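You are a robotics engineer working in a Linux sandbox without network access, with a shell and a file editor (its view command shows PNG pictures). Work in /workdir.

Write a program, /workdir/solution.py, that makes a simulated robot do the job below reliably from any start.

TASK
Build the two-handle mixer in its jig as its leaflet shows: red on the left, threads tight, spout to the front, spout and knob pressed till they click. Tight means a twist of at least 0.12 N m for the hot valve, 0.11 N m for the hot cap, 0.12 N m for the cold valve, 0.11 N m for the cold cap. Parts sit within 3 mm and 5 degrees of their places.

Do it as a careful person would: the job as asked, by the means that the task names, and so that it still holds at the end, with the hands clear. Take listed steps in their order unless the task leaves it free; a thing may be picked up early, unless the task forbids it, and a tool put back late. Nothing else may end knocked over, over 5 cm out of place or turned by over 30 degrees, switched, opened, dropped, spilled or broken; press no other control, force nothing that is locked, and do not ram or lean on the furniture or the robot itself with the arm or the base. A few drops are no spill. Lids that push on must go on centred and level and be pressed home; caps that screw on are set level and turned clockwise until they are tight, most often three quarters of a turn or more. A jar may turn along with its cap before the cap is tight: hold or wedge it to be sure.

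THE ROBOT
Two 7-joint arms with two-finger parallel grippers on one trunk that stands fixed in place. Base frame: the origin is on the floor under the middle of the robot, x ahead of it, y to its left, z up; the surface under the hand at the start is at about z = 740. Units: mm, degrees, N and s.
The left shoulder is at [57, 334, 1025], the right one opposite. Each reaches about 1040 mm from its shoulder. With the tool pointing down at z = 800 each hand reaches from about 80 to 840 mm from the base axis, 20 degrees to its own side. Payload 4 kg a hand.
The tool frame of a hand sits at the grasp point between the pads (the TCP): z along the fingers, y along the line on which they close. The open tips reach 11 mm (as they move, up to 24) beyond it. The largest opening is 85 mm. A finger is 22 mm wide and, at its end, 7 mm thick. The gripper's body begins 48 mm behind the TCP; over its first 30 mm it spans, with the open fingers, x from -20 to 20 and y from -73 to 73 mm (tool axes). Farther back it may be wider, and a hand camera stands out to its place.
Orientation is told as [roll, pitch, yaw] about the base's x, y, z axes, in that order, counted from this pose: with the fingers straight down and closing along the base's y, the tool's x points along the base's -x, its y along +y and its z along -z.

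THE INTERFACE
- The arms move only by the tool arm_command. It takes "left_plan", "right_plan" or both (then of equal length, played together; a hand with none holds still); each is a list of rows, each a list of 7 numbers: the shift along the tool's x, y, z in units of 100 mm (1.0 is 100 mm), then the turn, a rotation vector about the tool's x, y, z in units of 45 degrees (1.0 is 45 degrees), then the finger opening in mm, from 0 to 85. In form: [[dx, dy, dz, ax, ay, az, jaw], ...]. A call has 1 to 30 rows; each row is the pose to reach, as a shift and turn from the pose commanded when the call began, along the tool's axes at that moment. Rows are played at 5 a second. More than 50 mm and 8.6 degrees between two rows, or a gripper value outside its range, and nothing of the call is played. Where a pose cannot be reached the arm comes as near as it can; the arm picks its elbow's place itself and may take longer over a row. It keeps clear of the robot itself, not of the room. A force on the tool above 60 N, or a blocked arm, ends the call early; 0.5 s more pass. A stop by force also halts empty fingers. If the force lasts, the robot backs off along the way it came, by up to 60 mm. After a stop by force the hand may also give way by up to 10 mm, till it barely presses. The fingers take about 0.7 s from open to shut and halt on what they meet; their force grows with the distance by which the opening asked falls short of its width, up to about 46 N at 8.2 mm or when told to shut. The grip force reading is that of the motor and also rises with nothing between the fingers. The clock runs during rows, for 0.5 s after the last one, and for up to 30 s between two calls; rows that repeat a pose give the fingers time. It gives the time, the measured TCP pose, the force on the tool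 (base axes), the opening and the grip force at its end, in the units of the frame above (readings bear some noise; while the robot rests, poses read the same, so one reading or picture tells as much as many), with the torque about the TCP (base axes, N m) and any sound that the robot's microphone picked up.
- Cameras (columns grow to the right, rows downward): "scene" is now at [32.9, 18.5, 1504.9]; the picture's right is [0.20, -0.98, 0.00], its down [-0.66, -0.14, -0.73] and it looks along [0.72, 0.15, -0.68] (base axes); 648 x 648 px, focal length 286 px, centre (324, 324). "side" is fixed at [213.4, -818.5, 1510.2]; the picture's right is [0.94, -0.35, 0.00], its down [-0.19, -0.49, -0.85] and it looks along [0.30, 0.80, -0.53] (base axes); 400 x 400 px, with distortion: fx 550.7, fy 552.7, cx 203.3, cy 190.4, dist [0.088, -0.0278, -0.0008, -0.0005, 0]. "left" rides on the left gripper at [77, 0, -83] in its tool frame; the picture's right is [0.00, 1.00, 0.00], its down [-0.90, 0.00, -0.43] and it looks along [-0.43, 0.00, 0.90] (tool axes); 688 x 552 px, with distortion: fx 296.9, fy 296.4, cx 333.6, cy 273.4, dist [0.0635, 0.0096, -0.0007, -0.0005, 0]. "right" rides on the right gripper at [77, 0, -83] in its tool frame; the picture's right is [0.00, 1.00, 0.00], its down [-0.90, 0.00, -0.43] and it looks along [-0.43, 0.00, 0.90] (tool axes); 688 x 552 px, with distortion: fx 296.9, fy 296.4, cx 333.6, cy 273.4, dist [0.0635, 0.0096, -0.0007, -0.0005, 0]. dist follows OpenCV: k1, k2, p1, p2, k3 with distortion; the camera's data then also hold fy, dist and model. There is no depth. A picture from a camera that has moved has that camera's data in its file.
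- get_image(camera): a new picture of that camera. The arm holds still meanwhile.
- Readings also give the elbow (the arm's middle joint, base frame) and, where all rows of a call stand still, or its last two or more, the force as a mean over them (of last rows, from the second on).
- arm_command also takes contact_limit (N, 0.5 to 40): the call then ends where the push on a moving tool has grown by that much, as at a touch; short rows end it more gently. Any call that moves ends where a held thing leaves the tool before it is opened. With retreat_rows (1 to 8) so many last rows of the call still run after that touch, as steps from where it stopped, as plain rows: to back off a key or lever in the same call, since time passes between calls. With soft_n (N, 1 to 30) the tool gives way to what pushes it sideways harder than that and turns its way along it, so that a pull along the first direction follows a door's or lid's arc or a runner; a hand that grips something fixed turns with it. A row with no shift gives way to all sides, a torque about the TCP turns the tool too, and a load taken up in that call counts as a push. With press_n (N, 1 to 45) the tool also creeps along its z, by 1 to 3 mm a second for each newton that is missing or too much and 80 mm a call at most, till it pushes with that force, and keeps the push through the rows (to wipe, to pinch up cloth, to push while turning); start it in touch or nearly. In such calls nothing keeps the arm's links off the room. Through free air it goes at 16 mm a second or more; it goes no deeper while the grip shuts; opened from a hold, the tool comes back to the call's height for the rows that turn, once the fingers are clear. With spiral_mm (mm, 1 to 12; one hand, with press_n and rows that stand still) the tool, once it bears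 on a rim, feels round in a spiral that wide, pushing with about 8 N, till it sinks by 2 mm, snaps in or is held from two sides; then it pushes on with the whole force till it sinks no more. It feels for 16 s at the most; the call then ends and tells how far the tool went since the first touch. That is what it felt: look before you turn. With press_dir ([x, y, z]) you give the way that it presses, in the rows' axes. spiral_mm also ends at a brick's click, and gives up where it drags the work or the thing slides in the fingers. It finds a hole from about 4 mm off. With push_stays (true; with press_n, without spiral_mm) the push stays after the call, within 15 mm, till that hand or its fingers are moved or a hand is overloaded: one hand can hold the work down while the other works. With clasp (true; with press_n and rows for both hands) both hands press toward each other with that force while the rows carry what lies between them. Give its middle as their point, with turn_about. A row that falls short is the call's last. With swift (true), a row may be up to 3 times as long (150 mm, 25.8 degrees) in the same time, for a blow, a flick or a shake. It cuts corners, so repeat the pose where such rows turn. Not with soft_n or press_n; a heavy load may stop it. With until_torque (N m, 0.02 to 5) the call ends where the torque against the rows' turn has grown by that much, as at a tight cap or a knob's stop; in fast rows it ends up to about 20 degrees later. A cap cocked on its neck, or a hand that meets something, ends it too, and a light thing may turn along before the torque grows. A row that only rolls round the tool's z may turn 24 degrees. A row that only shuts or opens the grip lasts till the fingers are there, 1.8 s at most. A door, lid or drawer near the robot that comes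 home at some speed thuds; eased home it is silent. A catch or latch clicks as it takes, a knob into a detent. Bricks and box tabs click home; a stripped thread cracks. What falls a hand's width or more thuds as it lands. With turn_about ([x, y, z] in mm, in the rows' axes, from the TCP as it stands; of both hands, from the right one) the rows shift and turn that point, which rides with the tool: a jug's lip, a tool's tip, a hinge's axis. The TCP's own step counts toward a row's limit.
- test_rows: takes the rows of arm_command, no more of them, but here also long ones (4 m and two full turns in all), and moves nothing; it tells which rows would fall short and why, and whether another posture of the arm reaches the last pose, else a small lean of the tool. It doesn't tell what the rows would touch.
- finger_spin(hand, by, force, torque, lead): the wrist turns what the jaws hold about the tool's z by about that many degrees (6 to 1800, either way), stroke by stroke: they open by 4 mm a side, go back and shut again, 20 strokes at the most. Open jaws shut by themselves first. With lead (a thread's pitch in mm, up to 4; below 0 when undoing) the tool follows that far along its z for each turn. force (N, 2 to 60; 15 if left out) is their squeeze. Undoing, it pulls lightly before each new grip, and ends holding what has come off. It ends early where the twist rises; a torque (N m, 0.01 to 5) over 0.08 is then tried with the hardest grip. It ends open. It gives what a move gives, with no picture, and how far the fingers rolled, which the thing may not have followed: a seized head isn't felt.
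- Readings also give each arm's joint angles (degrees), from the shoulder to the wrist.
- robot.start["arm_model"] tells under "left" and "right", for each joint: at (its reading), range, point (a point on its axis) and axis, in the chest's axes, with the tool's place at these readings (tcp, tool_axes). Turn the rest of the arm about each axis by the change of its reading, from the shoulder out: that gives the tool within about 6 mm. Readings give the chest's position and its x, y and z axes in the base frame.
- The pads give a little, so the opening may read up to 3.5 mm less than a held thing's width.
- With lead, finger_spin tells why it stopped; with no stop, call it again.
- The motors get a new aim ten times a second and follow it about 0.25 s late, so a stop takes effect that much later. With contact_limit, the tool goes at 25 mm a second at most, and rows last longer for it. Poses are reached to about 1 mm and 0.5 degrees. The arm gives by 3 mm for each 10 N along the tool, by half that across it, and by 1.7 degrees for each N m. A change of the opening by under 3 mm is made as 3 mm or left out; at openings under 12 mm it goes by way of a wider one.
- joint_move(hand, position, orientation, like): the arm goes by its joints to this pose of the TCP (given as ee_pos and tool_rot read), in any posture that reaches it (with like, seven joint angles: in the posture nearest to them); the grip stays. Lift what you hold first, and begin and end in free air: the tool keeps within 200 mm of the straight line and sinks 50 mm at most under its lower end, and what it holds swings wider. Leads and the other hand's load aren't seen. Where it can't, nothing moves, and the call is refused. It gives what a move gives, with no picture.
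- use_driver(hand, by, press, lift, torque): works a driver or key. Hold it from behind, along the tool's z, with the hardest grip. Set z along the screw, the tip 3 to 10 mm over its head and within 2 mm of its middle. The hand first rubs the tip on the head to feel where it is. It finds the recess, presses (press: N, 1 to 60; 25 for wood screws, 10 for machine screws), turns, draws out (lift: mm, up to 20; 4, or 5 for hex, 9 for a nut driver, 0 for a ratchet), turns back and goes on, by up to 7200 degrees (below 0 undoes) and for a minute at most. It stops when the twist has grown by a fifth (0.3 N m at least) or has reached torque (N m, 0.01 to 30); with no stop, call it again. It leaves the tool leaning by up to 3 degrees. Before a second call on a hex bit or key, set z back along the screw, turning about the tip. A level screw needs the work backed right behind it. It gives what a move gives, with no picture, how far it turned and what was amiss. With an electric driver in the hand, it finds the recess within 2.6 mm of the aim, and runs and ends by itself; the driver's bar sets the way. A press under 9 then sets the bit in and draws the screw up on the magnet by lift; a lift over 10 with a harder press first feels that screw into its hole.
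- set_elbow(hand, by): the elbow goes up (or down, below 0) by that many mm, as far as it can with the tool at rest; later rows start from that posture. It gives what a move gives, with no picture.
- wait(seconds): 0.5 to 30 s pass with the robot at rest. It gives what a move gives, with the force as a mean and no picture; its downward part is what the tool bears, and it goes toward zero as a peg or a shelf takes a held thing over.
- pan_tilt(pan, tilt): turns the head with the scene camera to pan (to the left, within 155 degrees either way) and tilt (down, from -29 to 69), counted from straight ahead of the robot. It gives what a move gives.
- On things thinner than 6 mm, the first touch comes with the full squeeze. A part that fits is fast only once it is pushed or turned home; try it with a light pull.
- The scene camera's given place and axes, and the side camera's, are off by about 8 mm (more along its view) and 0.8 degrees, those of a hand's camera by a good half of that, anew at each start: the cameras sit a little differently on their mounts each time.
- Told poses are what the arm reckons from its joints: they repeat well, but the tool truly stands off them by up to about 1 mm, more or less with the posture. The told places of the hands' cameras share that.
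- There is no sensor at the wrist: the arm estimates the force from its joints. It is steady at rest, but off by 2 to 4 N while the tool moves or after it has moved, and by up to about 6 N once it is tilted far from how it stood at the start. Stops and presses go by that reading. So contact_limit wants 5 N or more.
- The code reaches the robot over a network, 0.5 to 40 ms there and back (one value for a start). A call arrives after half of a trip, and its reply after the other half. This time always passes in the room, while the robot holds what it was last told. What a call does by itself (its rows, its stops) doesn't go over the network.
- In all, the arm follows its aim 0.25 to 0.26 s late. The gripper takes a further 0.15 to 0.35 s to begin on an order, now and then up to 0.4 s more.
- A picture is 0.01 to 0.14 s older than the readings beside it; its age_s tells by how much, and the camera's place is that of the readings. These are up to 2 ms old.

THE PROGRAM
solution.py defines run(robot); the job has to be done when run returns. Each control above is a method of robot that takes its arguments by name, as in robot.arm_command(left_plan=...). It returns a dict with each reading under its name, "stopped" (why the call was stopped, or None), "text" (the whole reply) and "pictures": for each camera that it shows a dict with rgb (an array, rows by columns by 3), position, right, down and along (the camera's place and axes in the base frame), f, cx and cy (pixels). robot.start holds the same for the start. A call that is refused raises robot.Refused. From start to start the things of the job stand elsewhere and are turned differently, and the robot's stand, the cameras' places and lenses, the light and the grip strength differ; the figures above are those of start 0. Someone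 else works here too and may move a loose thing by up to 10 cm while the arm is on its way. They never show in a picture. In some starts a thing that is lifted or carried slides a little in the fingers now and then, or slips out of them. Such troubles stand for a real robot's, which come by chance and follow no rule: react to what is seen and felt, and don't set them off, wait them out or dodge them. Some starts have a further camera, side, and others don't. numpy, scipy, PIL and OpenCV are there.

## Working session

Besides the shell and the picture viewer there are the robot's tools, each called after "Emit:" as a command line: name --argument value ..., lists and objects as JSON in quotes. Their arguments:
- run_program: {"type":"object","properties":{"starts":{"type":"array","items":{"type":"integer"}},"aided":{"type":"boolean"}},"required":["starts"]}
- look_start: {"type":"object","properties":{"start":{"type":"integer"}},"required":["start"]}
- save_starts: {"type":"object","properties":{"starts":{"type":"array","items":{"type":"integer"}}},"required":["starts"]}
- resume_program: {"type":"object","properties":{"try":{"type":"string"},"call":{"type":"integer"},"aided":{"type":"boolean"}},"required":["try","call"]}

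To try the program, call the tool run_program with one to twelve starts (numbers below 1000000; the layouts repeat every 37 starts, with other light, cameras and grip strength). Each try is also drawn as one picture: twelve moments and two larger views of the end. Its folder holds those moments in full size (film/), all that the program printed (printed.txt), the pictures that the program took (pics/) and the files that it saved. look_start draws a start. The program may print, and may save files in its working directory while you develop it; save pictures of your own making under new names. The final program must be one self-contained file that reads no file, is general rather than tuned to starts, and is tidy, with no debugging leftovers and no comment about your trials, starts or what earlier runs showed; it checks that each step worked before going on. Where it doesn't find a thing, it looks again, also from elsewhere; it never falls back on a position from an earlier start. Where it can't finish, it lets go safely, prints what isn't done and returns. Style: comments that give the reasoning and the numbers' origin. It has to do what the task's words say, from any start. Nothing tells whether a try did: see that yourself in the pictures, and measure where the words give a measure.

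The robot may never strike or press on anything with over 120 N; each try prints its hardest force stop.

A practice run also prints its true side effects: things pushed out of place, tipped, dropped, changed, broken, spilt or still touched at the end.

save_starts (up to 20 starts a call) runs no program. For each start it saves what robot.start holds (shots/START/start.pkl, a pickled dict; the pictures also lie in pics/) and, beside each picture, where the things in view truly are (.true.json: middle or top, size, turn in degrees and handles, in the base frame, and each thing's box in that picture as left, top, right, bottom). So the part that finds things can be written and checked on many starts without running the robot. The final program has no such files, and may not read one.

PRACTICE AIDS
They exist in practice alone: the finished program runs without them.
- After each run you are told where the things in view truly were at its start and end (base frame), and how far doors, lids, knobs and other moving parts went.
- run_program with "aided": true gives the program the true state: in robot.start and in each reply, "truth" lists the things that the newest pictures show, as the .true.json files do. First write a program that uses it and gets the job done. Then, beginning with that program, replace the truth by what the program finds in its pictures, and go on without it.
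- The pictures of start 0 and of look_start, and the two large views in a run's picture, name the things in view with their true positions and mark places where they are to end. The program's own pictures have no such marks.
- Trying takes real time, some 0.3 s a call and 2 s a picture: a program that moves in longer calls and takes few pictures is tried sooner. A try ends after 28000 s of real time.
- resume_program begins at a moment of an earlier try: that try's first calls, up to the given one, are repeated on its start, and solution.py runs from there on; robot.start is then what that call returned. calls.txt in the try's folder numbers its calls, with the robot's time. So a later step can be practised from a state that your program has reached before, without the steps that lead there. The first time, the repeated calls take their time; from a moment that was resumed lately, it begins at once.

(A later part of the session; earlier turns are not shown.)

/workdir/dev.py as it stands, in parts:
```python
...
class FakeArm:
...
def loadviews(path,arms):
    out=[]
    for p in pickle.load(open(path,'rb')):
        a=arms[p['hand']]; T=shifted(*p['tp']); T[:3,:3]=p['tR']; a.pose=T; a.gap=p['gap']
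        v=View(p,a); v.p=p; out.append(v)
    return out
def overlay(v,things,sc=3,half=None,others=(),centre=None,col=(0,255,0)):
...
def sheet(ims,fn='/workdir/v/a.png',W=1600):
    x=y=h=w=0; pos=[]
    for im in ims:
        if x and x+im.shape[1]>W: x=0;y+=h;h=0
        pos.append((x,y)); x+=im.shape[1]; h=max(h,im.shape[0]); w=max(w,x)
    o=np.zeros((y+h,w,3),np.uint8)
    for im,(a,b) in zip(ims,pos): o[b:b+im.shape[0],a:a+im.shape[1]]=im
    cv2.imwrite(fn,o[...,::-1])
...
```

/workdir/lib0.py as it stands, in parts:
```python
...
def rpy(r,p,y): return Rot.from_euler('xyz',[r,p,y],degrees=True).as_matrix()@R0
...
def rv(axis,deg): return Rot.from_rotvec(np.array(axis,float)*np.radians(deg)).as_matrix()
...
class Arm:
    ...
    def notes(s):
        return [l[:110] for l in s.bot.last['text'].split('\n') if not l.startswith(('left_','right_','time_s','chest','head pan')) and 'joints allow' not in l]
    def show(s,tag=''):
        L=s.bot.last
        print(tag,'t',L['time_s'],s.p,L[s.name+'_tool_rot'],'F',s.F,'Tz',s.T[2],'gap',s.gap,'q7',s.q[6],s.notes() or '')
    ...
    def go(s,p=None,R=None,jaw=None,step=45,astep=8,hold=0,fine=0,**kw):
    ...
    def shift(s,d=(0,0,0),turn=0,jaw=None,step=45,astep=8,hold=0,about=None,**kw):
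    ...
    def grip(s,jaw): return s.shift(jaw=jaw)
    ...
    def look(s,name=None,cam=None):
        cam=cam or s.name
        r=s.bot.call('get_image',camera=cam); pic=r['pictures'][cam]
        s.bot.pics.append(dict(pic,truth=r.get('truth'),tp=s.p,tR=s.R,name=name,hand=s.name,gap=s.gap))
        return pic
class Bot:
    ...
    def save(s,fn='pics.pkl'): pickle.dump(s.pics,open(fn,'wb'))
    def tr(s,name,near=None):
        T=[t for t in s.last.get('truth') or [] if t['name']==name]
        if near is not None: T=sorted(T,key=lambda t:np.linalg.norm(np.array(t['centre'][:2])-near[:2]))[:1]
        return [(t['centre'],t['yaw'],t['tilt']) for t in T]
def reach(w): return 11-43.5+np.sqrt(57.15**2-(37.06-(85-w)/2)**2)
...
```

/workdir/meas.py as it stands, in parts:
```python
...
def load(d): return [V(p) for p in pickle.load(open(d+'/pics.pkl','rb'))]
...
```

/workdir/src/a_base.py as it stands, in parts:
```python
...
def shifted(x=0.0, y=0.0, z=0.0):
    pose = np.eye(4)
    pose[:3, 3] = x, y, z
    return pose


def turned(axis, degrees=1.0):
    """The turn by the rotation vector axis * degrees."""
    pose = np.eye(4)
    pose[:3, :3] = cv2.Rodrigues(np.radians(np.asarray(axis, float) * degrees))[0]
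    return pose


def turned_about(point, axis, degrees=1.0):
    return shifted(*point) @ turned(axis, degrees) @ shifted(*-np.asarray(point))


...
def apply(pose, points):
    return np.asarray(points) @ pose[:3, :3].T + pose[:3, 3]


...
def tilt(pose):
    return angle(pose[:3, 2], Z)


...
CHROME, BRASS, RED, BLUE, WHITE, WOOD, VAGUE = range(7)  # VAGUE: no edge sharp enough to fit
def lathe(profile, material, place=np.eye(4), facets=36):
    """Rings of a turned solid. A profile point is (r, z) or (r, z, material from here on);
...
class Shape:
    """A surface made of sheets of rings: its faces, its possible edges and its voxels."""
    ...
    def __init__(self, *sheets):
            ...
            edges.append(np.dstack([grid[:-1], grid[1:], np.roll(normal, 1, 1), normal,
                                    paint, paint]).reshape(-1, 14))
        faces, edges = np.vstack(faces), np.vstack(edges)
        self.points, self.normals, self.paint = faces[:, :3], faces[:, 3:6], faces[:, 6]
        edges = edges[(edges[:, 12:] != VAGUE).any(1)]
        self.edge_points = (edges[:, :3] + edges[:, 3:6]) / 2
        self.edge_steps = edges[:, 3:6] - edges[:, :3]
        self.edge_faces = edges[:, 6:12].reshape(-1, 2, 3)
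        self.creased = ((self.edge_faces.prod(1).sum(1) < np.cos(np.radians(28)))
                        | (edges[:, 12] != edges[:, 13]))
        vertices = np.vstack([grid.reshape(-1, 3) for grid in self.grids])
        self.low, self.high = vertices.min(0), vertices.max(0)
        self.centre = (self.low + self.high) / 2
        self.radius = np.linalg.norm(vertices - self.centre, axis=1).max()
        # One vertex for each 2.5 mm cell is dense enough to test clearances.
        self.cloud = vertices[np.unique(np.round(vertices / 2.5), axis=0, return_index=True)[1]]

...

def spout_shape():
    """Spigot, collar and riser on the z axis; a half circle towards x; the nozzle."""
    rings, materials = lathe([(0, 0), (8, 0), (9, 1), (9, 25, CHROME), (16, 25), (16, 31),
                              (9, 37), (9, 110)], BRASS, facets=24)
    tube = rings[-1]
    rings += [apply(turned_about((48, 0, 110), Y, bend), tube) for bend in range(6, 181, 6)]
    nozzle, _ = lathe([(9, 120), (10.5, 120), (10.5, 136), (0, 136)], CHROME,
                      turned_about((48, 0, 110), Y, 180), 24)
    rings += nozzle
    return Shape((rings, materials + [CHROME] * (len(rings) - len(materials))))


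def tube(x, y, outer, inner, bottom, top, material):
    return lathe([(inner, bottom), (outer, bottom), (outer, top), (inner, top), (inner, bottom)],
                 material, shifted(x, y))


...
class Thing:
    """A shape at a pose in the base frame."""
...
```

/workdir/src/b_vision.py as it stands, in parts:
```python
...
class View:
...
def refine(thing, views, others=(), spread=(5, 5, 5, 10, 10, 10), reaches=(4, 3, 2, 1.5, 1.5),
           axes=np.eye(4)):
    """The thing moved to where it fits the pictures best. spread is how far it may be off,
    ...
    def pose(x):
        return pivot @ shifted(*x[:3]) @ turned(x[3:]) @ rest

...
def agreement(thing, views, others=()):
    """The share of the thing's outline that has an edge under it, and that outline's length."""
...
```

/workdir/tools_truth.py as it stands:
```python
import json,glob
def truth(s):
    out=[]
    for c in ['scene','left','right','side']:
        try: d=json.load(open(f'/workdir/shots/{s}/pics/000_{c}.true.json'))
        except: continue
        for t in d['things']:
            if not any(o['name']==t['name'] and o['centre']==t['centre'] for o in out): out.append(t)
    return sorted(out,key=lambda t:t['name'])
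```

View /workdir/start0/pics/000_scene.png

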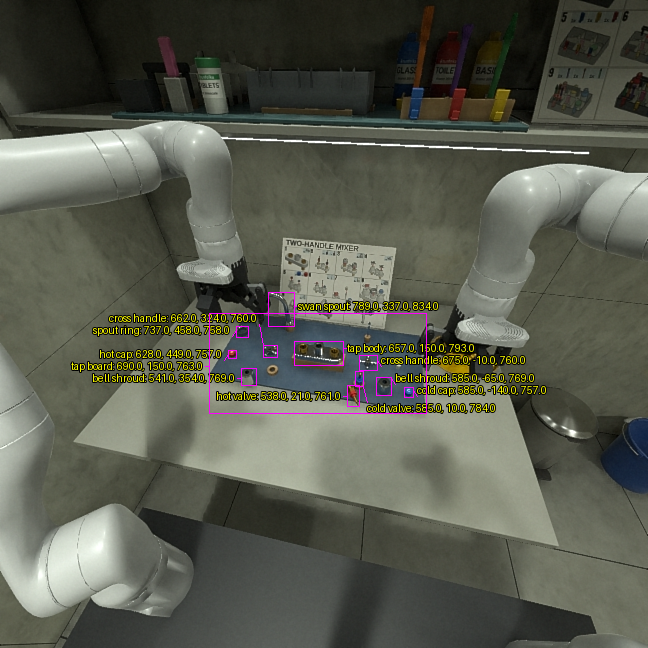

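```bash
cd /workdir; cat ex1.py; ls runs/004_start0 runs/013_start0 runs/014_start1; ls runs/013_start0/pics | head -30; cat runs/013_start0/calls.txt | tail -5; python -c "
from tools_truth import *
for t in truth(0): print({k:t[k] for k in t if k!='box'})
"
```

```text
def tcp(pt,Q,w,deep): return np.array(pt,float)-Q[:,2]*(reach(w)-deep)
def run(robot):
    b=Bot(robot); L,R=b.L,b.R
    T0={}
    for t in robot.start['truth']:
        if t['name'] not in T0 or t['centre'][1]<T0[t['name']]['centre'][1]: T0[t['name']]=t
    L.go([400,420,1066])
    log=open('log.txt','w')
    cv=np.array(T0['cold valve']['centre'])
    R.go([cv[0]-60,cv[1]-60,1000],rpy(0,0,180)); R.go([cv[0]-100,cv[1]-60,1000],rpy(0,0,180)); R.look()
    for name,zg,w,deep,yaw in [('cold cap',757,24,4,180),('bell shroud',775,40,4,90),('cold valve',773,22,6,180)]*2:
        c=np.array(T0[name]['centre']); Q=rpy(0,0,yaw)
        R.go([c[0],c[1],880],Q,jaw=w+16); R.look()
        t=b.tr(name,c)[0]
        if np.linalg.norm(np.array(t[0])-c)>3: print(name,'MOVED',np.array(t[0])-c,t[2],'t',b.last['time_s'])
        if t[2]>5: continue
        c=np.array(t[0]); T0[name]['centre']=c
        g=tcp([c[0],c[1],zg-(784 if 'valve' in name else 769 if 'shroud' in name else 757)+c[2]],Q,w,deep)
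        R.go([g[0],g[1],880],Q); R.go(g,Q,fine=1); R.grip(0)
        if R.gap<5: print(name,'MISSED',b.tr(name,c)); R.grip(w+16); R.shift((0,0,100)); continue
        rel0=np.array(b.tr(name,c)[0][0])-R.p; ok=True
        for k,d in enumerate([(0,0,100),(-120,0,0),(0,80,0),(120,-80,0)]):
            r=R.shift(d); t=b.tr(name,R.p)[0]; rel=np.array(t[0])-R.p
            if np.linalg.norm(rel-rel0)>1.8 or t[2]>2 or R.notes():
                print(name,k,'rel',rel-rel0,t[1:],'gap',R.gap,'t',b.last['time_s'],R.notes()); rel0=rel
            if R.gap<5 or r['stopped']: ok=False; break
        if ok: R.go(g+[0,0,12],Q,fine=1); R.shift((0,0,-14),contact_limit=8)
        else:
            b.call('wait',seconds=2); R.look(); print('  lies',b.tr(name,c),'from',c)
        R.grip(w+16); R.go([R.p[0],R.p[1],880])
runs/004_start0:
calls.txt
film
film.png
pics
pics.pkl
printed.txt
solution.py

runs/013_start0:
calls.txt
film
film.png
pics
pics.pkl
printed.txt
solution.py

runs/014_start1:
calls.txt
film
film.png
log.txt
pics
printed.txt
solution.py
279_left.json
279_left.png
283_left.json
283_left.png
285_left.json
285_left.png
293_left.json
293_left.png
299_left.json
299_left.png
301_right.json
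301_right.png
328_left.json
328_left.png
284 399.7 s arm_command
285 400.4 s arm_command
286 401.9 s arm_command
287 402.9 s arm_command
288 402.9 s get_image
{'name': 'bell shroud', 'centre': [541.0, 354.0, 769.0], 'size': [43.0, 43.0, 38.0], 'yaw': 29.0, 'tilt': 0, 'foot_top_z': [750.0, 788.0]}
{'name': 'bell shroud', 'centre': [585.0, -65.0, 769.0], 'size': [43.0, 43.0, 38.0], 'yaw': -90.0, 'tilt': 0, 'foot_top_z': [750.0, 788.0]}
{'name': 'cold cap', 'centre': [585.0, -140.0, 757.0], 'size': [24.0, 24.0, 15.0], 'yaw': -90.0, 'tilt': 0, 'foot_top_z': [750.0, 765.0]}
{'name': 'cold valve', 'centre': [585.0, 10.0, 784.0], 'size': [22.0, 25.0, 67.0], 'yaw': -90.0, 'tilt': 0, 'foot_top_z': [751.0, 818.0]}
{'name': 'cross handle', 'centre': [662.0, 324.0, 760.0], 'size': [58.0, 58.0, 20.0], 'yaw': -21.0, 'tilt': 0, 'foot_top_z': [750.0, 770.0]}
{'name': 'cross handle', 'centre': [675.0, -10.0, 760.0], 'size': [58.0, 58.0, 20.0], 'yaw': -90.0, 'tilt': 0, 'foot_top_z': [750.0, 770.0]}
{'name': 'hot cap', 'centre': [628.0, 449.0, 757.0], 'size': [24.0, 24.0, 15.0], 'yaw': -171.0, 'tilt': 0, 'foot_top_z': [750.0, 765.0]}
{'name': 'hot valve', 'centre': [538.0, 21.0, 761.0], 'size': [22.0, 25.0, 67.0], 'yaw': -121.0, 'tilt': 90, 'foot_top_z': [750.0, 772.0]}
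{'name': 'rod knob', 'centre': [680.0, -110.0, 760.0], 'size': [15.0, 15.0, 20.0], 'yaw': -90.0, 'tilt': 0, 'foot_top_z': [750.0, 770.0]}
{'name': 'spout ring', 'centre': [737.0, 458.0, 758.0], 'size': [42.0, 42.0, 16.0], 'yaw': 95.0, 'tilt': 0, 'foot_top_z': [750.0, 766.0]}
{'name': 'swan spout', 'centre': [789.0, 337.0, 834.0], 'size': [32.0, 117.0, 167.0], 'yaw': -179.0, 'tilt': 3, 'foot_top_z': [747.0, 920.0]}
{'name': 'tap board', 'centre': [690.0, 150.0, 763.0], 'size': [680.0, 320.0, 46.0], 'yaw': -90.0, 'tilt': 0, 'foot_top_z': [740.0, 786.0]}
{'name': 'tap body', 'centre': [657.0, 150.0, 793.0], 'size': [160.0, 70.0, 85.0], 'yaw': -90.0, 'tilt': 0, 'foot_top_z': [751.0, 836.0]}
{'name': 'waste rod', 'centre': [780.0, 0.0, 797.0], 'size': [10.0, 10.0, 95.0], 'yaw': -90.0, 'tilt': 0, 'foot_top_z': [750.0, 845.0]}
```

```bash
cd /workdir; ls v | head -50; python - <<'E'
import pickle,numpy as np
np.set_printoptions(precision=1,suppress=True,legacy='1.25')
for f in ['runs/004_start0','runs/005_start0','runs/013_start0']:
    for i,p in enumerate(pickle.load(open(f+'/pics.pkl','rb'))):
        print(f,i,p['name'],p['hand'],p['tp'],np.array(p['along']),p['gap'])
E
```

```text
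a.png
b.png
p0.png
p1.png
p10.png
p11.png
p12.png
p13.png
p2.png
p3.png
p4.png
p5.png
p6.png
p7.png
p8.png
p9.png
runs/004_start0 0 cvalve right [632.    9.6 831.3] [ 0.9 -0.  -0.4] 85.1
runs/004_start0 1 cvalve top right [651.7   9.5 799.6] [ 0.3  0.  -0.9] 85.1
runs/004_start0 2 hvalve right [600.3 -14.1 797.4] [ 0.4 -0.3 -0.9] 86.1
runs/004_start0 3 shroud right [647.7 -64.7 809.7] [ 0.8  0.  -0.6] 85.1
runs/004_start0 4 shroud top right [665.7 -65.1 784.9] [ 0.5  0.  -0.9] 85.1
runs/004_start0 5 handle top right [726.8 -28.2 785. ] [ 0.5  0.  -0.9] 85.1
runs/004_start0 6 handle right [695.8  18.7 805.8] [ 0.6  0.6 -0.6] 85.1
runs/004_start0 7 knob right [699.6 -81.8 802.2] [ 0.6  0.6 -0.5] 85.1
runs/004_start0 8 cap right [ 603.7 -110.   799. ] [ 0.6  0.6 -0.5] 86.1
runs/004_start0 9 rod right [777.   -3.8 869.8] [ 0.8  0.5 -0.4] 85.1
runs/004_start0 10 body right [697.9 102.7 866.9] [ 0.4  0.8 -0.5] 85.1
runs/004_start0 11 spout left [737.6 336.6 911.1] [ 0.9 -0.  -0.4] 85.1
runs/004_start0 12 ring left [803.7 457.7 799. ] [ 0.8 -0.  -0.6] 85.1
runs/004_start0 13 bodytop left [752.1 149.1 841.7] [ 0.4 -0.  -0.9] 85.1
runs/005_start0 0 cal left [570.9 148.8 998.7] [ 0.4  0.  -0.9] 85.1
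runs/005_start0 1 cal left [629.8 150.  900.6] [ 0.4 -0.  -0.9] 85.1
runs/005_start0 2 cal left [590.1 189.1 899.6] [ 0.7 -0.  -0.8] 85.1
runs/005_start0 3 cal left [650.2 150.1 879.1] [ 0.9 -0.  -0.5] 85.1
runs/005_start0 4 cal left [630.5 130.3 899.9] [ 0.3  0.3 -0.9] 85.1
runs/005_start0 5 cal left [650.3 149.8 899.8] [-0.   0.4 -0.9] 85.1
runs/005_start0 6 cal left [649.7  99.4 949.7] [-0.   0.4 -0.9] 85.1
runs/005_start0 7 cal left [649.8 150.  900.3] [-0.3  0.3 -0.9] 85.1
runs/005_start0 8 cal left [649.7 149.8 899.8] [-0.4 -0.  -0.9] 85.1
runs/005_start0 9 cal left [669.8 148.9 940.2] [-0.4 -0.  -0.9] 85.1
runs/005_start0 10 cal left [650.  149.1 899.8] [-0.3 -0.3 -0.9] 85.1
runs/005_start0 11 cal left [649.8 149.  900.2] [ 0.  -0.4 -0.9] 85.1
runs/005_start0 12 cal left [590.6 150.1 950.1] [-0.  -0.4 -0.9] 85.1
runs/013_start0 0 rod knob left [681.8 150.4 955. ] [-0.2 -0.  -1. ] 24.8
runs/013_start0 1 swan spout left [ 689.2  300.3 1001. ] [ 0.4 -0.  -0.9] 85.1
runs/013_start0 2 swan spout left [699.5 321.2 930. ] [ 0.8  0.  -0.6] 85.1
runs/013_start0 3 swan spout left [780.5 292.1 912.5] [ 0.1  0.4 -0.9] 17.9
runs/013_start0 4 swan spout left [650.3 149.9 975.8] [-0.4  0.  -0.9] 0.0
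runs/013_start0 5 sp right [ 640.1 -129.8  899.5] [-0.   0.9 -0.3] 85.1
runs/013_start0 6 swan spout left [650.  150.  995.9] [-0.4  0.  -0.9] 45.6
```

```bash
cd /workdir; python - <<'E'
exec(open('dev.py').read())
P=pickle.load(open('runs/004_start0/pics.pkl','rb')); Q=pickle.load(open('runs/013_start0/pics.pkl','rb')); C=pickle.load(open('runs/005_start0/pics.pkl','rb'))
ims=[np.ascontiguousarray(p['rgb'][::-1,::-1]) for p in (P[11],Q[2],P[10],C[0])]
sheet(ims,W=1400)
E
```

```text
(no output)
```

View /workdir/v/a.png

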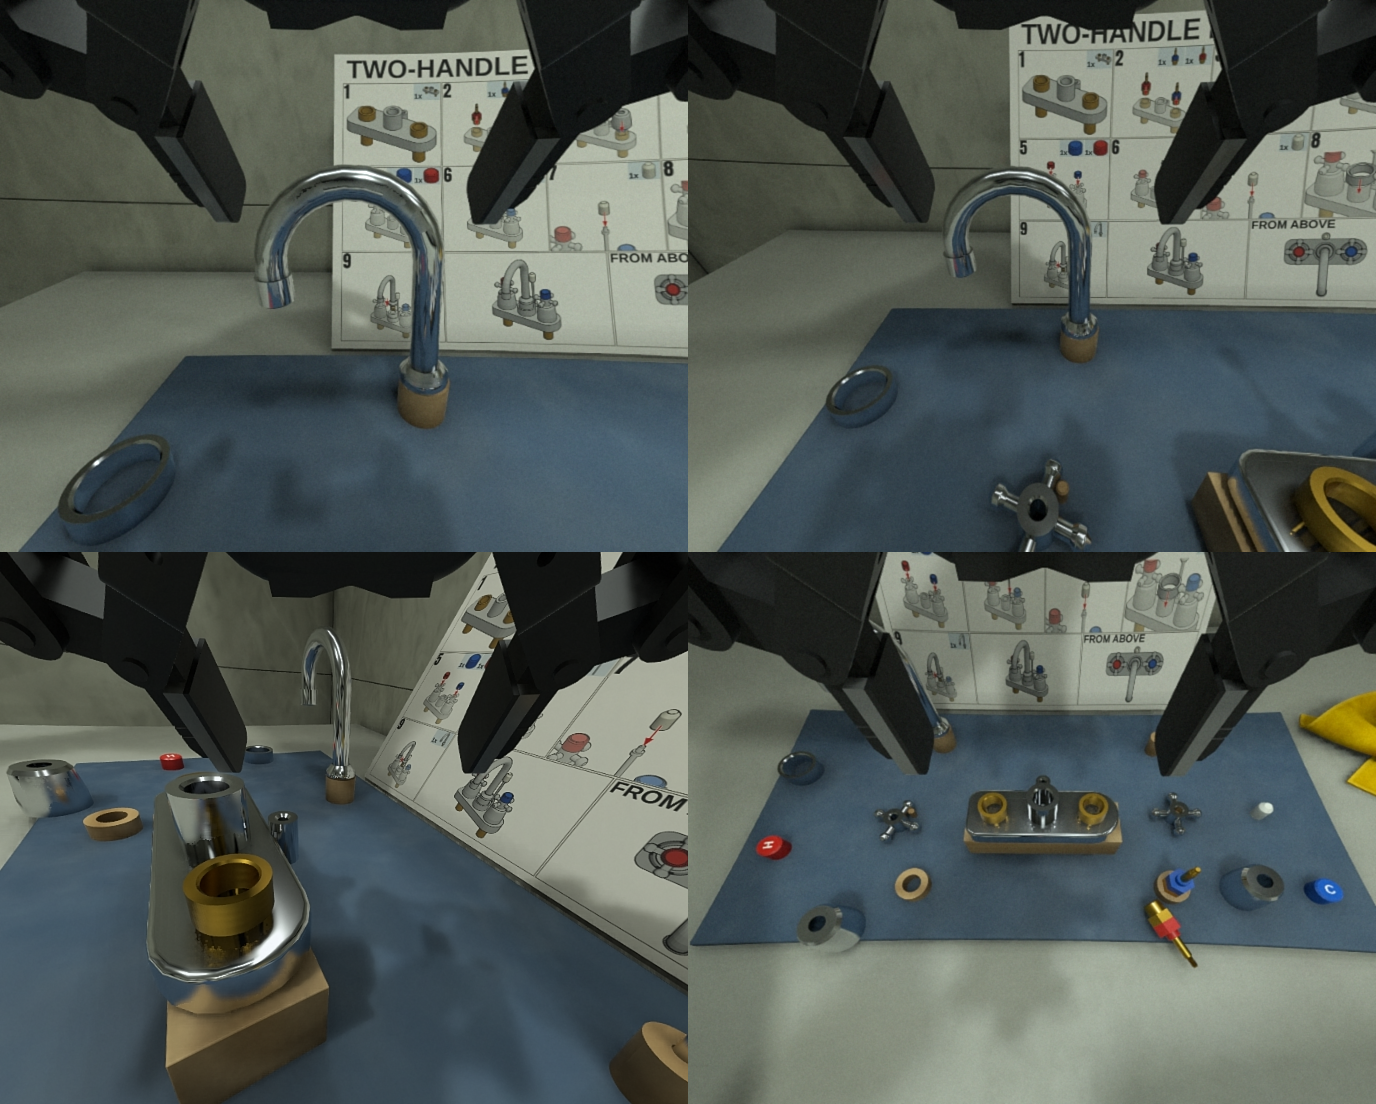

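```bash
cd /workdir; sed -n '80,200p' runs/013_start0/solution.py; head -3 runs/013_start0/calls.txt; sed -n '225,262p' runs/013_start0/calls.txt; tail -30 runs/013_start0/printed.txt | cut -c1-220
```

```text
def tcp(pt,Q,w,deep): return np.array(pt,float)-Q[:,2]*(reach(w)-deep)
def run(robot):
    b=Bot(robot); L,R=b.L,b.R
    for i in range(20):
        L.shift((0,0,-1.5)); print(L.p[2],L.F[2],b.tr('rod knob')[0][0][2],L.notes() or '',end=' ; ')
        if L.F[2]>40: break
    L.show(); L.shift((0,0,8));L.grip(25); L.shift((0,0,60)); see(L,'rod knob'); print(b.tr('waste rod'))
    # spout
    L.go([700,200,1000],rpy(0,0,180),jaw=85); L.go([690,300,1000],rpy(0,0,0)); see(L,'swan spout'); L.go([700,320,930],rpy(0,-30,0)); see(L,'swan spout'); L.go([700,300,1000],rpy(0,0,0))
    Q=rv([1,0,0],-3)@rpy(0,0,90); Q=rpy(0,0,90)
    for yaw,lean in ((90,0),): pass
    Q=rv([0,0,1],0)@rv([1,0,0],-3)@rpy(0,0,90)
    g=tcp([790,296,870],Q,18,10)
    L.go(g+[0,0,70],Q,jaw=45); L.show('over'); L.go(g,Q,fine=2); L.show('at'); L.grip(0); L.show('grip'); see(L,'swan spout')
    L.shift((0,0,130)); L.show(); print(b.tr('swan spout'))
    Q=rpy(0,0,180); g=tcp([650,150,836+120+5],Q,18,10)
    L.go(g+[0,0,30],Q); L.go(g,Q,fine=2); L.show(); see(L,'swan spout'); 
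    R.go([640,-130,900],rpy(0,-45,90)); R.look('sp'); R.go([400,-400,1066],rpy(0,0,180))
    L.shift((0,0,-40),contact_limit=8); L.show('down');print(b.tr('swan spout'))
    for i in range(20):
        L.shift((0,0,-1.5)); print(L.p[2],L.F[2],b.tr('swan spout')[0][0][2],L.notes() or '',end=' ; ')
        if L.F[2]>45: break
    L.show(); print(b.tr('swan spout')); L.shift((0,0,10)); L.grip(45); L.shift((0,0,80)); see(L,'swan spout')
    b.save()
def see(A,name):
    A.look(name); print('   truth',A.bot.tr(name,A.p))
1 2.2 s arm_command
2 4.8 s arm_command
3 6.3 s arm_command
225 340.8 s arm_command
226 341.5 s arm_command
227 342.2 s arm_command
228 342.9 s arm_command
229 343.7 s arm_command
230 344.4 s arm_command
231 345.1 s arm_command
232 345.9 s arm_command
233 346.6 s arm_command
234 347.3 s arm_command
235 348.1 s arm_command
236 348.8 s arm_command
237 349.5 s arm_command
238 350.2 s arm_command
239 351.8 s arm_command
240 352.7 s arm_command
241 352.8 s get_image
242 353.9 s arm_command
243 356.7 s arm_command
244 359.6 s arm_command
245 359.6 s get_image
246 361.4 s arm_command
247 361.4 s get_image
248 363.1 s arm_command
249 365.2 s arm_command
250 366.6 s arm_command
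251 367.5 s arm_command
252 368.4 s arm_command
253 370.2 s arm_command
254 370.3 s get_image
255 371.0 s arm_command
256 372.1 s arm_command
257 375.0 s arm_command
258 375.7 s arm_command
259 376.5 s arm_command
260 376.5 s get_image
261 379.8 s arm_command
262 379.8 s get_image
916.2 1.2 897.0  ; 914.6 1.1 895.0  ; 913.1 0.8 894.0  ; 911.8 1.1 892.0  ; 909.8 1.3 890.0  ; 908.2 2.7 889.0  ; 907.1 1.1 888.0  ; 906.9 2.7 887.0  ; 906.7 5.0 887.0  ; 906.6 5.3 887.0  ; 906.6 8.4 887.0  ; 906.4 9.2 8
   truth [([685.0, 150.0, 886.0], -56.0, 1)]
[([684.0, 150.0, 837.0], -63.0, 1)]
   truth [([789.0, 337.0, 834.0], -179.0, 3)]
   truth [([789.0, 337.0, 834.0], -179.0, 3)]
over t 365.2 [750.3 298.3 972.5] [-1.3, 1.1, 52.6] F [-0.9  0.1  1.4] Tz 0.04 gap 45.1 q7 124.0 ['left hand out of reach, approached as far as the arm can: row 8 (row 8: joint 4 at its end (1 is at the should']
at t 368.4 [774.  297.4 910.2] [-1.6, 2.5, 78.8] F [-3.   1.1 -0.1] Tz -0.12 gap 45.1 q7 97.9 ['left hand out of reach, approached as far as the arm can: row 1 (row 1: joint 4 at its end (1 is at the should']
grip t 370.2 [780.5 292.1 912.5] [-2.9, 2.5, 78.2] F [14.7 -4.2 -0.2] Tz -0.23 gap 17.9 q7 98.0 
   truth [([789.0, 334.0, 835.0], 177.0, 3)]
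 t 371.0 [778.7 293.2 913. ] [-2.5, 2.8, 78.3] F [10.7 -3.8 -9.7] Tz -0.17 gap 17.9 q7 98.4 ['left hand out of reach, approached as far as the arm can: row 1 (row 1: joint 4 at its end (1 is at the should']
[([787.0, 335.0, 836.0], 177.0, 3)]
 t 376.5 [650.3 149.9 975.8] [-0.2, -0.1, 179.9] F [-1.5  0.1  0.6] Tz 0.01 gap 0.0 q7 -24.2 
   truth [([775.0, 343.0, 834.0], -177.0, 3)]
down t 385.1 [650.4 150.7 935.3] [-0.2, -0.1, 179.9] F [-0.8  2.2  0.2] Tz 0.03 gap 0.0 q7 -25.5 
[([775.0, 343.0, 834.0], -177.0, 3)]
934.3 0.8 834.0  ; 933.0 1.1 834.0  ; 931.5 2.1 834.0  ; 930.0 1.8 834.0  ; 927.9 1.0 834.0  ; 927.0 1.7 834.0  ; 925.6 0.2 834.0  ; 923.9 0.8 834.0  ; 922.7 -0.6 834.0  ; 920.4 2.6 834.0  ; 919.6 1.7 834.0  ; 917.9 0.3 
[([775.0, 343.0, 834.0], -177.0, 3)]
   truth [([775.0, 343.0, 834.0], -177.0, 3)]
```

```bash
cd /workdir; cat > ex1.py <<'E'
def tcp(pt,Q,w,deep): return np.array(pt,float)-Q[:,2]*(reach(w)-deep)
def see(A,name):
    A.look(name); print('   truth',A.bot.tr(name,A.p))
def run(robot):
    b=Bot(robot); L,R=b.L,b.R
    L.go([620,290,1000],rpy(0,0,0)); L.go([620,290,1000],rpy(0,0,180))
    Q=rv([0,1,0],-55)@rpy(0,0,180)
    g=tcp([790,293.5,830],Q,18,11)
    L.go(g-Q[:,2]*90,Q,jaw=40); L.show('over'); see(L,'swan spout'); L.go(g,Q,fine=2); L.show('at'); L.grip(0); L.show('grip'); see(L,'swan spout')
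    L.shift((0,0,40)); L.show(); see(L,'swan spout')
    L.shift((0,0,90)); L.show(); 
    Q=rv([1,0,0],3)@Q
    L.go(L.p+[-140,0,0],Q); see(L,'swan spout')
    R.go([560,100,1000],rpy(0,0,0)); R.go([520,40,900],rpy(0,-55,60)); R.look('sp')
    R.go([400,-100,1000],rpy(0,0,0)); R.go([520,-40,930],rpy(0,-50,60))
    g=tcp([650,150,836+80+6],Q,18,11)
    L.go(g+[0,0,40],Q); L.go(g,Q,fine=2); L.show(); see(L,'swan spout'); R.look('sp')
    b.save()
E
cat lib0.py ex1.py > solution.py; python - <<'E'
import pickle,numpy as np
s=pickle.load(open('/workdir/shots/0/start.pkl','rb'))
print(s.keys()); 
import json
print(json.dumps(s['arm_model'])[:2500])
E
```

```text
dict_keys(['stopped', 'text', 'time_s', 'left_ee_pos', 'left_tool_rot', 'left_ft_force', 'left_torque', 'left_finger_gap', 'left_grip_force', 'left_joint angles', 'left_elbow', 'right_ee_pos', 'right_tool_rot', 'right_ft_force', 'right_torque', 'right_finger_gap', 'right_grip_force', 'right_joint angles', 'right_elbow', 'chest position', 'chest axes', 'head pan, tilt', 'pictures', 'arm_model'])
{"left": {"at": [-38.03, 26.21, -70.15, 81.95, 24.54, 88.67, 149.38], "range": [[-175.0, 175.0], [-126.0, 126.0], [-175.0, 175.0], [2.0, 145.0], [-175.0, 175.0], [-117.0, 117.0], [-175.0, 175.0]], "point": [[60.0, 330.0, -128.4], [56.7, 334.2, 0.0], [126.0, 396.5, 188.7], [196.3, 448.7, 380.1], [372.6, 337.5, 378.0], [463.6, 283.4, 375.6], [463.6, 283.2, 208.1]], "axis": [[0.0, 0.0, -1.0], [-0.6161, 0.7877, 0.0], [0.348, 0.2721, 0.8971], [0.4555, 0.7874, -0.4155], [0.8601, -0.5096, -0.0229], [0.5097, 0.8603, -0.0002], [0.0001, -0.0003, -1.0]], "slides": [false, false, false, false, false, false, false], "tcp": [463.6, 283.1, 66.1], "tool_axes": [[-1.0, 0.0005, -0.0001], [0.0005, 1.0, -0.0003], [0.0001, -0.0003, -1.0]]}, "right":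 {"at": [-7.23, 18.93, -44.45, 85.65, 13.29, 80.87, 142.22], "range": [[-175.0, 175.0], [-126.0, 126.0], [-175.0, 175.0], [2.0, 145.0], [-175.0, 175.0], [-117.0, 117.0], [-175.0, 175.0]], "point": [[60.0, -330.0, -128.4], [59.3, -335.3, 0.0], [126.2, -350.3, 199.0], [190.3, -353.8, 399.4], [349.4, -222.7, 367.7], [431.9, -158.5, 350.9], [431.7, -158.4, 183.4]], "axis": [[0.0, 0.0, 1.0], [0.1259, 0.992, 0.0], [-0.3219, 0.0409, -0.9459], [-0.5672, 0.7916, 0.2272], [-0.7803, -0.6048, 0.1592], [-0.6126, 0.7904, 0.0003], [0.0006, 0.0, 1.0]], "slides": [false, false, false, false, false, false, false], "tcp": [431.6, -158.4, 41.4], "tool_axes": [[-1.0, 0.0, 0.0006], [0.0, 1.0, 0.0], [-0.0006, 0.0, -1.0]]}}
```

Emit:
resume_program --try "runs/013_start0" --call 247 --aided true

```text
start 0: the program ran to its end; ended at 406 s after 28 calls; force stops 0; side effects: tap spout is still touched; picture: runs/015_start0/film.png
truly, at the start (base frame, mm): bell shroud middle [541.0, 354.0, 769.0], turned 29.0 degrees; cross handle middle [662.0, 324.0, 760.0], turned -21.0 degrees; bell shroud middle [585.0, -65.0, 769.0], turned -90.0 degrees; cross handle middle [675.0, -10.0, 760.0], turned -90.0 degrees; spout ring middle [737.0, 458.0, 758.0], turned 95.0 degrees; waste rod middle [780.0, 0.0, 797.0], turned -90.0 degrees; hot valve middle [538.0, 21.0, 761.0], turned -121.0 degrees; hot cap middle [628.0, 449.0, 757.0], turned -171.0 degrees; cold valve middle [585.0, 10.0, 784.0], turned -90.0 degrees; cold cap middle [585.0, -140.0, 757.0], turned -90.0 degrees; swan spout middle [789.0, 337.0, 834.0], turned -179.0 degrees; rod knob middle [680.0, -110.0, 760.0], turned -90.0 degrees; tap body middle [657.0, 150.0, 793.0], turned -90.0 degrees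; tap board middle [690.0, 150.0, 763.0], turned -90.0 degrees
truly, at the end (base frame, mm): bell shroud middle [541.0, 354.0, 769.0], turned 29.0 degrees; cross handle middle [662.0, 324.0, 760.0], turned -21.0 degrees; bell shroud middle [650.0, 99.0, 825.0], turned -90.0 degrees; cross handle middle [650.0, 99.0, 856.0], turned -90.0 degrees; spout ring middle [737.0, 458.0, 758.0], turned 95.0 degrees; hot valve middle [538.0, 21.0, 761.0], turned -119.0 degrees; hot cap middle [628.0, 449.0, 757.0], turned -171.0 degrees; cold cap middle [650.0, 99.0, 874.0], turned -123.0 degrees; swan spout middle [649.0, 191.0, 930.0], turned -180.0 degrees; rod knob middle [684.0, 150.0, 886.0], turned -56.0 degrees; tap body middle [657.0, 150.0, 793.0], turned -90.0 degrees; tap board middle [690.0, 150.0, 763.0], turned -90.0 degrees; mixer leaflet middle [960.0, 150.0, 873.0], turned -90.0 degrees; microfibre cloth middle [759.0, -332.0, 760.0], its own corners [[732.0, -233.0, 743.0], [739.0, -372.0, 742.0], [727.0, -426.0, 767.0], [850.0, -221.0, 742.0]], 31% lying open
over t 371.3 [705.1 294.3 889.8] [-0.3, 55.1, -180.0] F [-2.6  2.   0.9] Tz -0.31 gap 39.7 q7 -19.3 
   truth [([789.0, 337.0, 834.0], -179.0, 3)]
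at t 374.1 [779.6 293.5 838.3] [0.6, 55.0, -179.7] F [ 0.4  1.6 -0.2] Tz -0.23 gap 39.7 q7 -21.3 
grip t 375.4 [779.4 291.3 837.4] [1.3, 55.0, -178.7] F [-0.5 -2.1  1. ] Tz -0.1 gap 17.9 q7 -21.5 
   truth [([789.0, 334.0, 835.0], -179.0, 0)]
 t 376.3 [778.2 293.3 877.1] [0.7, 54.9, -179.1] F [-1.3  2.  -1.5] Tz -0.36 gap 17.9 q7 -21.1 
   truth [([788.0, 336.0, 875.0], -179.0, 0)]
 t 377.3 [777.3 293.6 967.6] [0.7, 54.8, -179.1] F [-0.7 -0.3 -1.8] Tz 0.06 gap 17.9 q7 -20.9 
   truth [([649.0, 336.0, 968.0], -180.0, 4)]
 t 405.6 [639.2 148.9 929.6] [-5.3, 55.0, 175.7] F [-0.2  0.7 -3.2] Tz -0.21 gap 17.9 q7 -11.2 
   truth [([649.0, 191.0, 930.0], -180.0, 4)]
```

```bash
cd /workdir; cat > ex1.py <<'E'
def see(A,name):
    A.look(name); print('   truth',A.bot.tr(name,A.p))
def run(robot):
    b=Bot(robot); L,R=b.L,b.R
    Q=rv([1,0,0],-1)@rv([0,1,0],-55)@rpy(0,0,180)
    L.go([640,150,930],Q,fine=2); see(L,'swan spout'); R.look('sp')
    c=b.tr('swan spout')[0][0]
    L.go(L.p+[650-c[0],150+42.5-c[1],0],Q,fine=2); see(L,'swan spout')
    L.shift((0,0,-45),contact_limit=8); L.show('down');print(b.tr('swan spout')); R.look('sp')
    for i in range(22):
        L.shift((0,0,-1.5)); print(L.p[2],L.F[2],b.tr('swan spout')[0][0][2],L.notes() or '',end=' ; ')
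        if L.F[2]>45: break
    L.show(); print(b.tr('swan spout')); R.look('sp')
    L.shift((0,0,8)); L.show()
    for i in range(3):
        L.shift(turn=10,about=(650,150,0)); L.show(); print(b.tr('swan spout'))
    R.look('sp')
    b.save()
E
cat lib0.py ex1.py > solution.py; tail -1 runs/015_start0/calls.txt
```

```text
275 405.7 s get_image
```

Emit:
resume_program --try "runs/015_start0" --call 275 --aided true

```text
start 0: the program ran to its end; ended at 432 s after 39 calls; force stops 0; side effects: tap spout is still touched; picture: runs/016_start0/film.png
truly, at the start (base frame, mm): bell shroud middle [541.0, 354.0, 769.0], turned 29.0 degrees; cross handle middle [662.0, 324.0, 760.0], turned -21.0 degrees; bell shroud middle [585.0, -65.0, 769.0], turned -90.0 degrees; cross handle middle [675.0, -10.0, 760.0], turned -90.0 degrees; spout ring middle [737.0, 458.0, 758.0], turned 95.0 degrees; waste rod middle [780.0, 0.0, 797.0], turned -90.0 degrees; hot valve middle [538.0, 21.0, 761.0], turned -121.0 degrees; hot cap middle [628.0, 449.0, 757.0], turned -171.0 degrees; cold valve middle [585.0, 10.0, 784.0], turned -90.0 degrees; cold cap middle [585.0, -140.0, 757.0], turned -90.0 degrees; swan spout middle [789.0, 337.0, 834.0], turned -179.0 degrees; rod knob middle [680.0, -110.0, 760.0], turned -90.0 degrees; tap body middle [657.0, 150.0, 793.0], turned -90.0 degrees; tap board middle [690.0, 150.0, 763.0], turned -90.0 degrees
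truly, at the end (base frame, mm): bell shroud middle [541.0, 354.0, 769.0], turned 29.0 degrees; cross handle middle [662.0, 324.0, 760.0], turned -21.0 degrees; bell shroud middle [650.0, 99.0, 825.0], turned -90.0 degrees; cross handle middle [650.0, 99.0, 856.0], turned -90.0 degrees; spout ring middle [737.0, 458.0, 758.0], turned 95.0 degrees; hot valve middle [538.0, 20.0, 761.0], turned -123.0 degrees; hot cap middle [628.0, 449.0, 757.0], turned -171.0 degrees; cold cap middle [650.0, 99.0, 874.0], turned -123.0 degrees; swan spout middle [651.0, 192.0, 893.0], turned 179.0 degrees; rod knob middle [684.0, 150.0, 886.0], turned -56.0 degrees; tap body middle [657.0, 150.0, 793.0], turned -90.0 degrees; tap board middle [690.0, 150.0, 763.0], turned -90.0 degrees; mixer leaflet middle [960.0, 150.0, 873.0], turned -90.0 degrees; microfibre cloth middle [759.0, -332.0, 760.0], its own corners [[732.0, -233.0, 743.0], [739.0, -372.0, 742.0], [727.0, -426.0, 767.0], [850.0, -221.0, 742.0]], 31% lying open
   truth [([647.0, 191.0, 922.0], 179.0, 2)]
   truth [([650.0, 192.0, 922.0], 179.0, 2)]
down t 411.8 [644.5 150.9 902.3] [2.0, 55.7, -178.2] F [2.7 4.4 2.2] Tz -0.41 gap 17.6 q7 -17.0 ['stopped in row 1 (left hand): the force on the tool changed by as much as was asked; the commanded pose now li']
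[([651.0, 193.0, 894.0], 180.0, 1)]
902.3 3.2 895.0  ; 902.2 6.8 895.0  ; 902.2 8.6 895.0  ; 902.1 10.2 894.0  ; 902.1 12.6 894.0  ; 902.1 14.6 894.0  ; 902.1 17.2 894.0  ; 902.1 18.5 894.0  ; 902.0 19.6 894.0  ; 902.0 22.5 894.0  ; 902.0 24.3 894.0  ; 901.9 27.5 894.0  ; 901.9 29.1 894.0  ; 901.7 29.9 894.0  ; 900.7 31.2 893.0 ['heard: snap'] ; 900.7 32.9 893.0  ; 900.6 35.8 893.0  ; 900.4 36.9 893.0  ; 898.3 37.8 893.0  ; 897.8 37.9 893.0  ; 896.5 37.8 893.0  ; 894.8 37.8 893.0  ;  t 427.9 [645.2 150.3 894.8] [2.1, 57.3, -178.3] F [-7.3  5.  37.8] Tz 0.04 gap 17.6 q7 -17.7 
[([651.0, 192.0, 893.0], 179.0, 0)]
 t 428.7 [645.2 150.3 894.8] [1.8, 57.1, -178.6] F [-3.4  3.8 25.8] Tz -0.01 gap 17.6 q7 -17.6 
 t 429.6 [645.9 149.7 893.7] [1.4, 56.2, -169.4] F [-3.8  5.4 25.9] Tz -0.3 gap 17.6 q7 -15.3 
[([651.0, 192.0, 893.0], 179.0, 0)]
 t 430.5 [646.  149.3 892.6] [1.5, 56.1, -159.3] F [-2.2  3.4 24.5] Tz -0.44 gap 17.6 q7 -16.9 
[([651.0, 192.0, 893.0], 179.0, 0)]
 t 431.5 [646.  148.3 891.9] [1.1, 56.0, -149.4] F [ 2.1  4.8 24. ] Tz -0.44 gap 17.6 q7 -33.2 
[([651.0, 192.0, 893.0], 179.0, 0)]
```

```bash
cd /workdir; head -c 900 runs/013_start0/printed.txt; python - <<'E'
exec(open('dev.py').read())
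P=pickle.load(open('runs/015_start0/pics.pkl','rb')); Q=pickle.load(open('runs/016_start0/pics.pkl','rb'))
print([(p['name'],p['hand']) for p in P],[(p['name'],p['hand']) for p in Q])
ims=[np.ascontiguousarray(p['rgb'][::-1,::-1]) for p in (P[4],Q[0],Q[1],Q[4])]
sheet(ims,W=1400)
E
```

```text
916.2 1.2 897.0  ; 914.6 1.1 895.0  ; 913.1 0.8 894.0  ; 911.8 1.1 892.0  ; 909.8 1.3 890.0  ; 908.2 2.7 889.0  ; 907.1 1.1 888.0  ; 906.9 2.7 887.0  ; 906.7 5.0 887.0  ; 906.6 5.3 887.0  ; 906.6 8.4 887.0  ; 906.4 9.2 887.0  ; 906.3 11.6 887.0  ; 906.3 13.1 887.0  ; 906.2 13.6 887.0  ; 906.0 16.4 887.0  ; 905.9 17.5 886.0  ; 905.9 19.6 886.0  ; 905.8 20.8 886.0  ; 905.0 21.5 886.0 ['heard: snap'] ;  t 349.5 [684.4 149.1 905. ] [0.4, 13.2, -179.9] F [-4.6  2.9 21.5] Tz -0.14 gap 14.7 q7 -23.8 ['heard: snap']
   truth [([685.0, 150.0, 886.0], -56.0, 1)]
[([684.0, 150.0, 837.0], -63.0, 1)]
   truth [([789.0, 337.0, 834.0], -179.0, 3)]
   truth [([789.0, 337.0, 834.0], -179.0, 3)]
over t 365.2 [750.3 298.3 972.5] [-1.3, 1.1, 52.6] F [-0.9  0.1  1.4] Tz 0.04 gap 45.1 q7 124.0 ['left hand out of reach, approached as far as the arm can: row 8 (row 8: joint 4 at its end (1 is at the should']
at[('swan spout', 'left'), ('swan spout', 'left'), ('swan spout', 'left'), ('swan spout', 'left'), ('sp', 'right'), ('swan spout', 'left'), ('sp', 'right')] [('swan spout', 'left'), ('sp', 'right'), ('swan spout', 'left'), ('sp', 'right'), ('sp', 'right'), ('sp', 'right')]
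```

View /workdir/v/a.png

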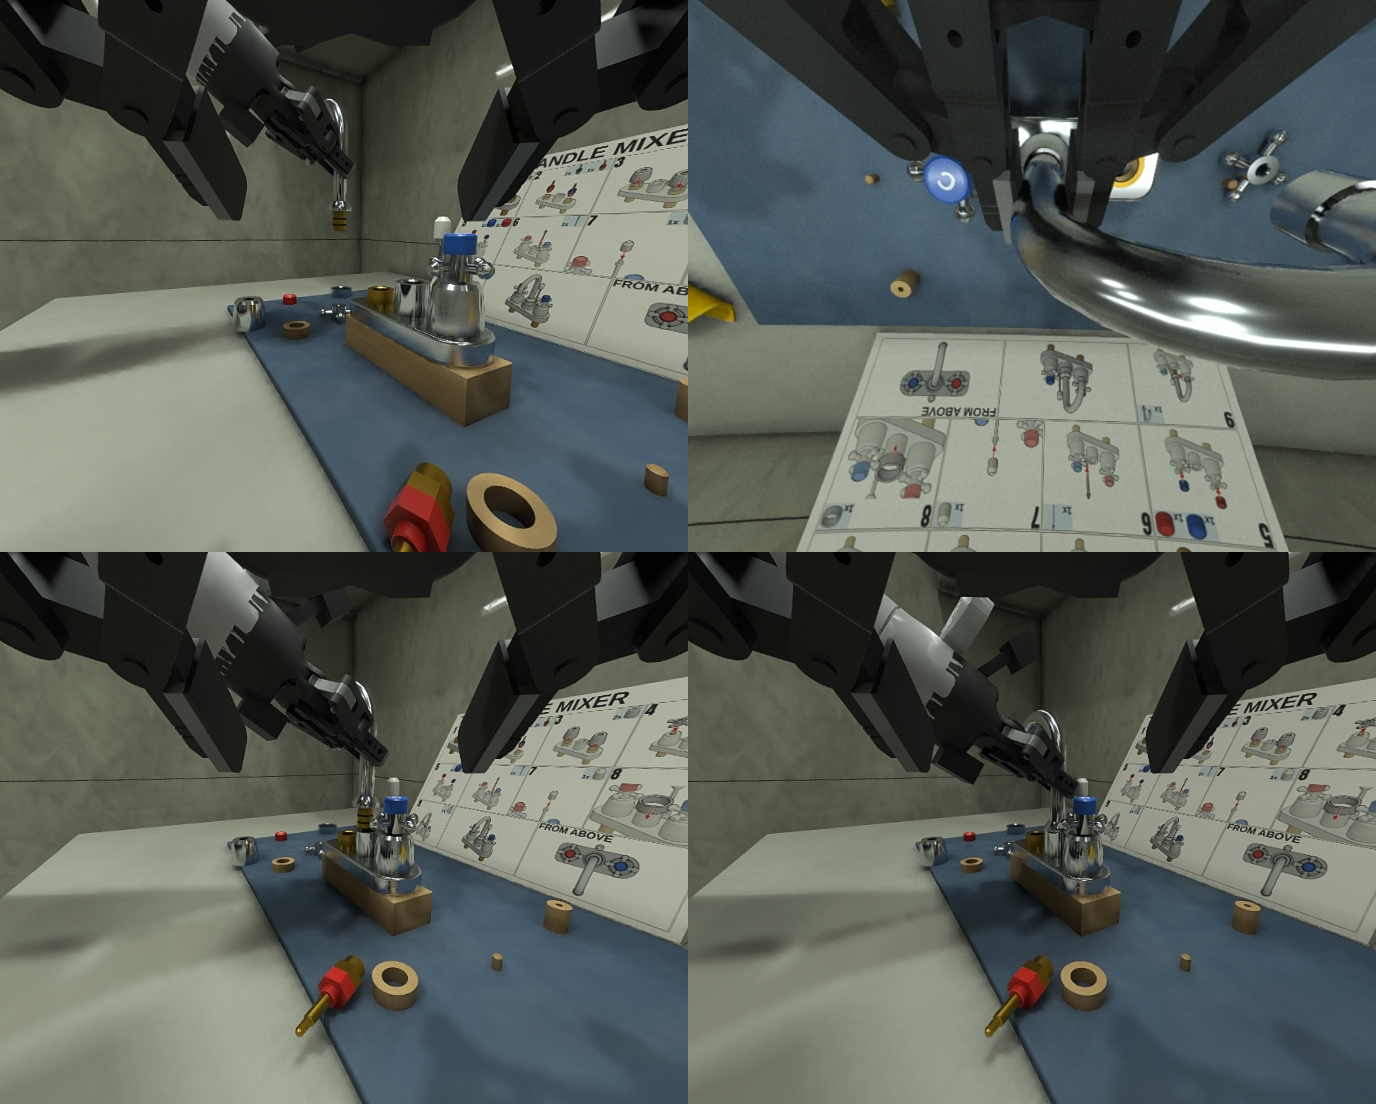

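```bash
cd /workdir; python - <<'E'
import re
s=open('src/a_base.py').read()
a=s.index('def spout_shape'); b=s.index('def tube')
s=s[:a]+'''def spout_shape():
    """Spigot, collar and riser on the z axis; a half circle towards x; the nozzle."""
    rings, materials = lathe([(0, 0), (8, 0), (9, 1), (9, 26, CHROME), (16, 26), (16, 31),
                              (9, 39), (9, 113)], BRASS, facets=24)
    tube = rings[-1]
    rings += [apply(turned_about((45, 0, 113), Y, bend), tube) for bend in range(6, 181, 6)]
    nozzle, _ = lathe([(9, 121), (11, 121), (11, 135), (0, 135)], CHROME,
                      turned_about((45, 0, 113), Y, 180), 24)
    rings += nozzle
    return Shape((rings, materials + [CHROME] * (len(rings) - len(materials))))


'''+s[b:]
s=s.replace("np.radians(28)","np.radians(25)")
open('src/a_base.py','w').write(s)
E
cat > t4.py <<'E'
exec(open('dev.py').read())
arms={'right':FakeArm(np.r_[-1.2,0.87,-1.51,0.66,0.1,-0.41]),'left':FakeArm(np.r_[0.07,0.49,4.03,-0.5,0.3,-0.52])}
V=loadviews('runs/004_start0/pics.pkl',arms); W=loadviews('runs/013_start0/pics.pkl',arms); A=loadviews('runs/015_start0/pics.pkl',arms); B=loadviews('runs/016_start0/pics.pkl',arms)
ims=[]
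def go(kind,pose,vs,show,sz=500):
    t0=time.time(); t=refine(Thing(kind,pose),vs); print(kind,t.centre,t.pose[:3,3],round(tilt(t.pose),1),np.round(agreement(t,vs),2),round(time.time()-t0,2))
    for v in show: ims.append(overlay(v,[t],sz))
    return t
t=go('spout',shifted(790,290,750)@turned(Z,90)@turned(Y,3),[V[11],W[1],W[2],A[0]],[V[11]],750)
t=go('spout',shifted(647,149,838)@turned(Z,90),[B[1]],[])
ims.append(overlay(B[1],[t],750,half=40,centre=apply(t.pose,(0,0,25))))
sheet(ims)
E
python t4.py
```

```text
spout [790.65 336.34 830.77] [792.35 288.21 750.4 ] 4.0 [   0.5  3891.53] 0.29
spout [647.62 193.59 921.6 ] [645.53 151.89 837.72] 1.1 [  0.45 619.26] 0.06
```

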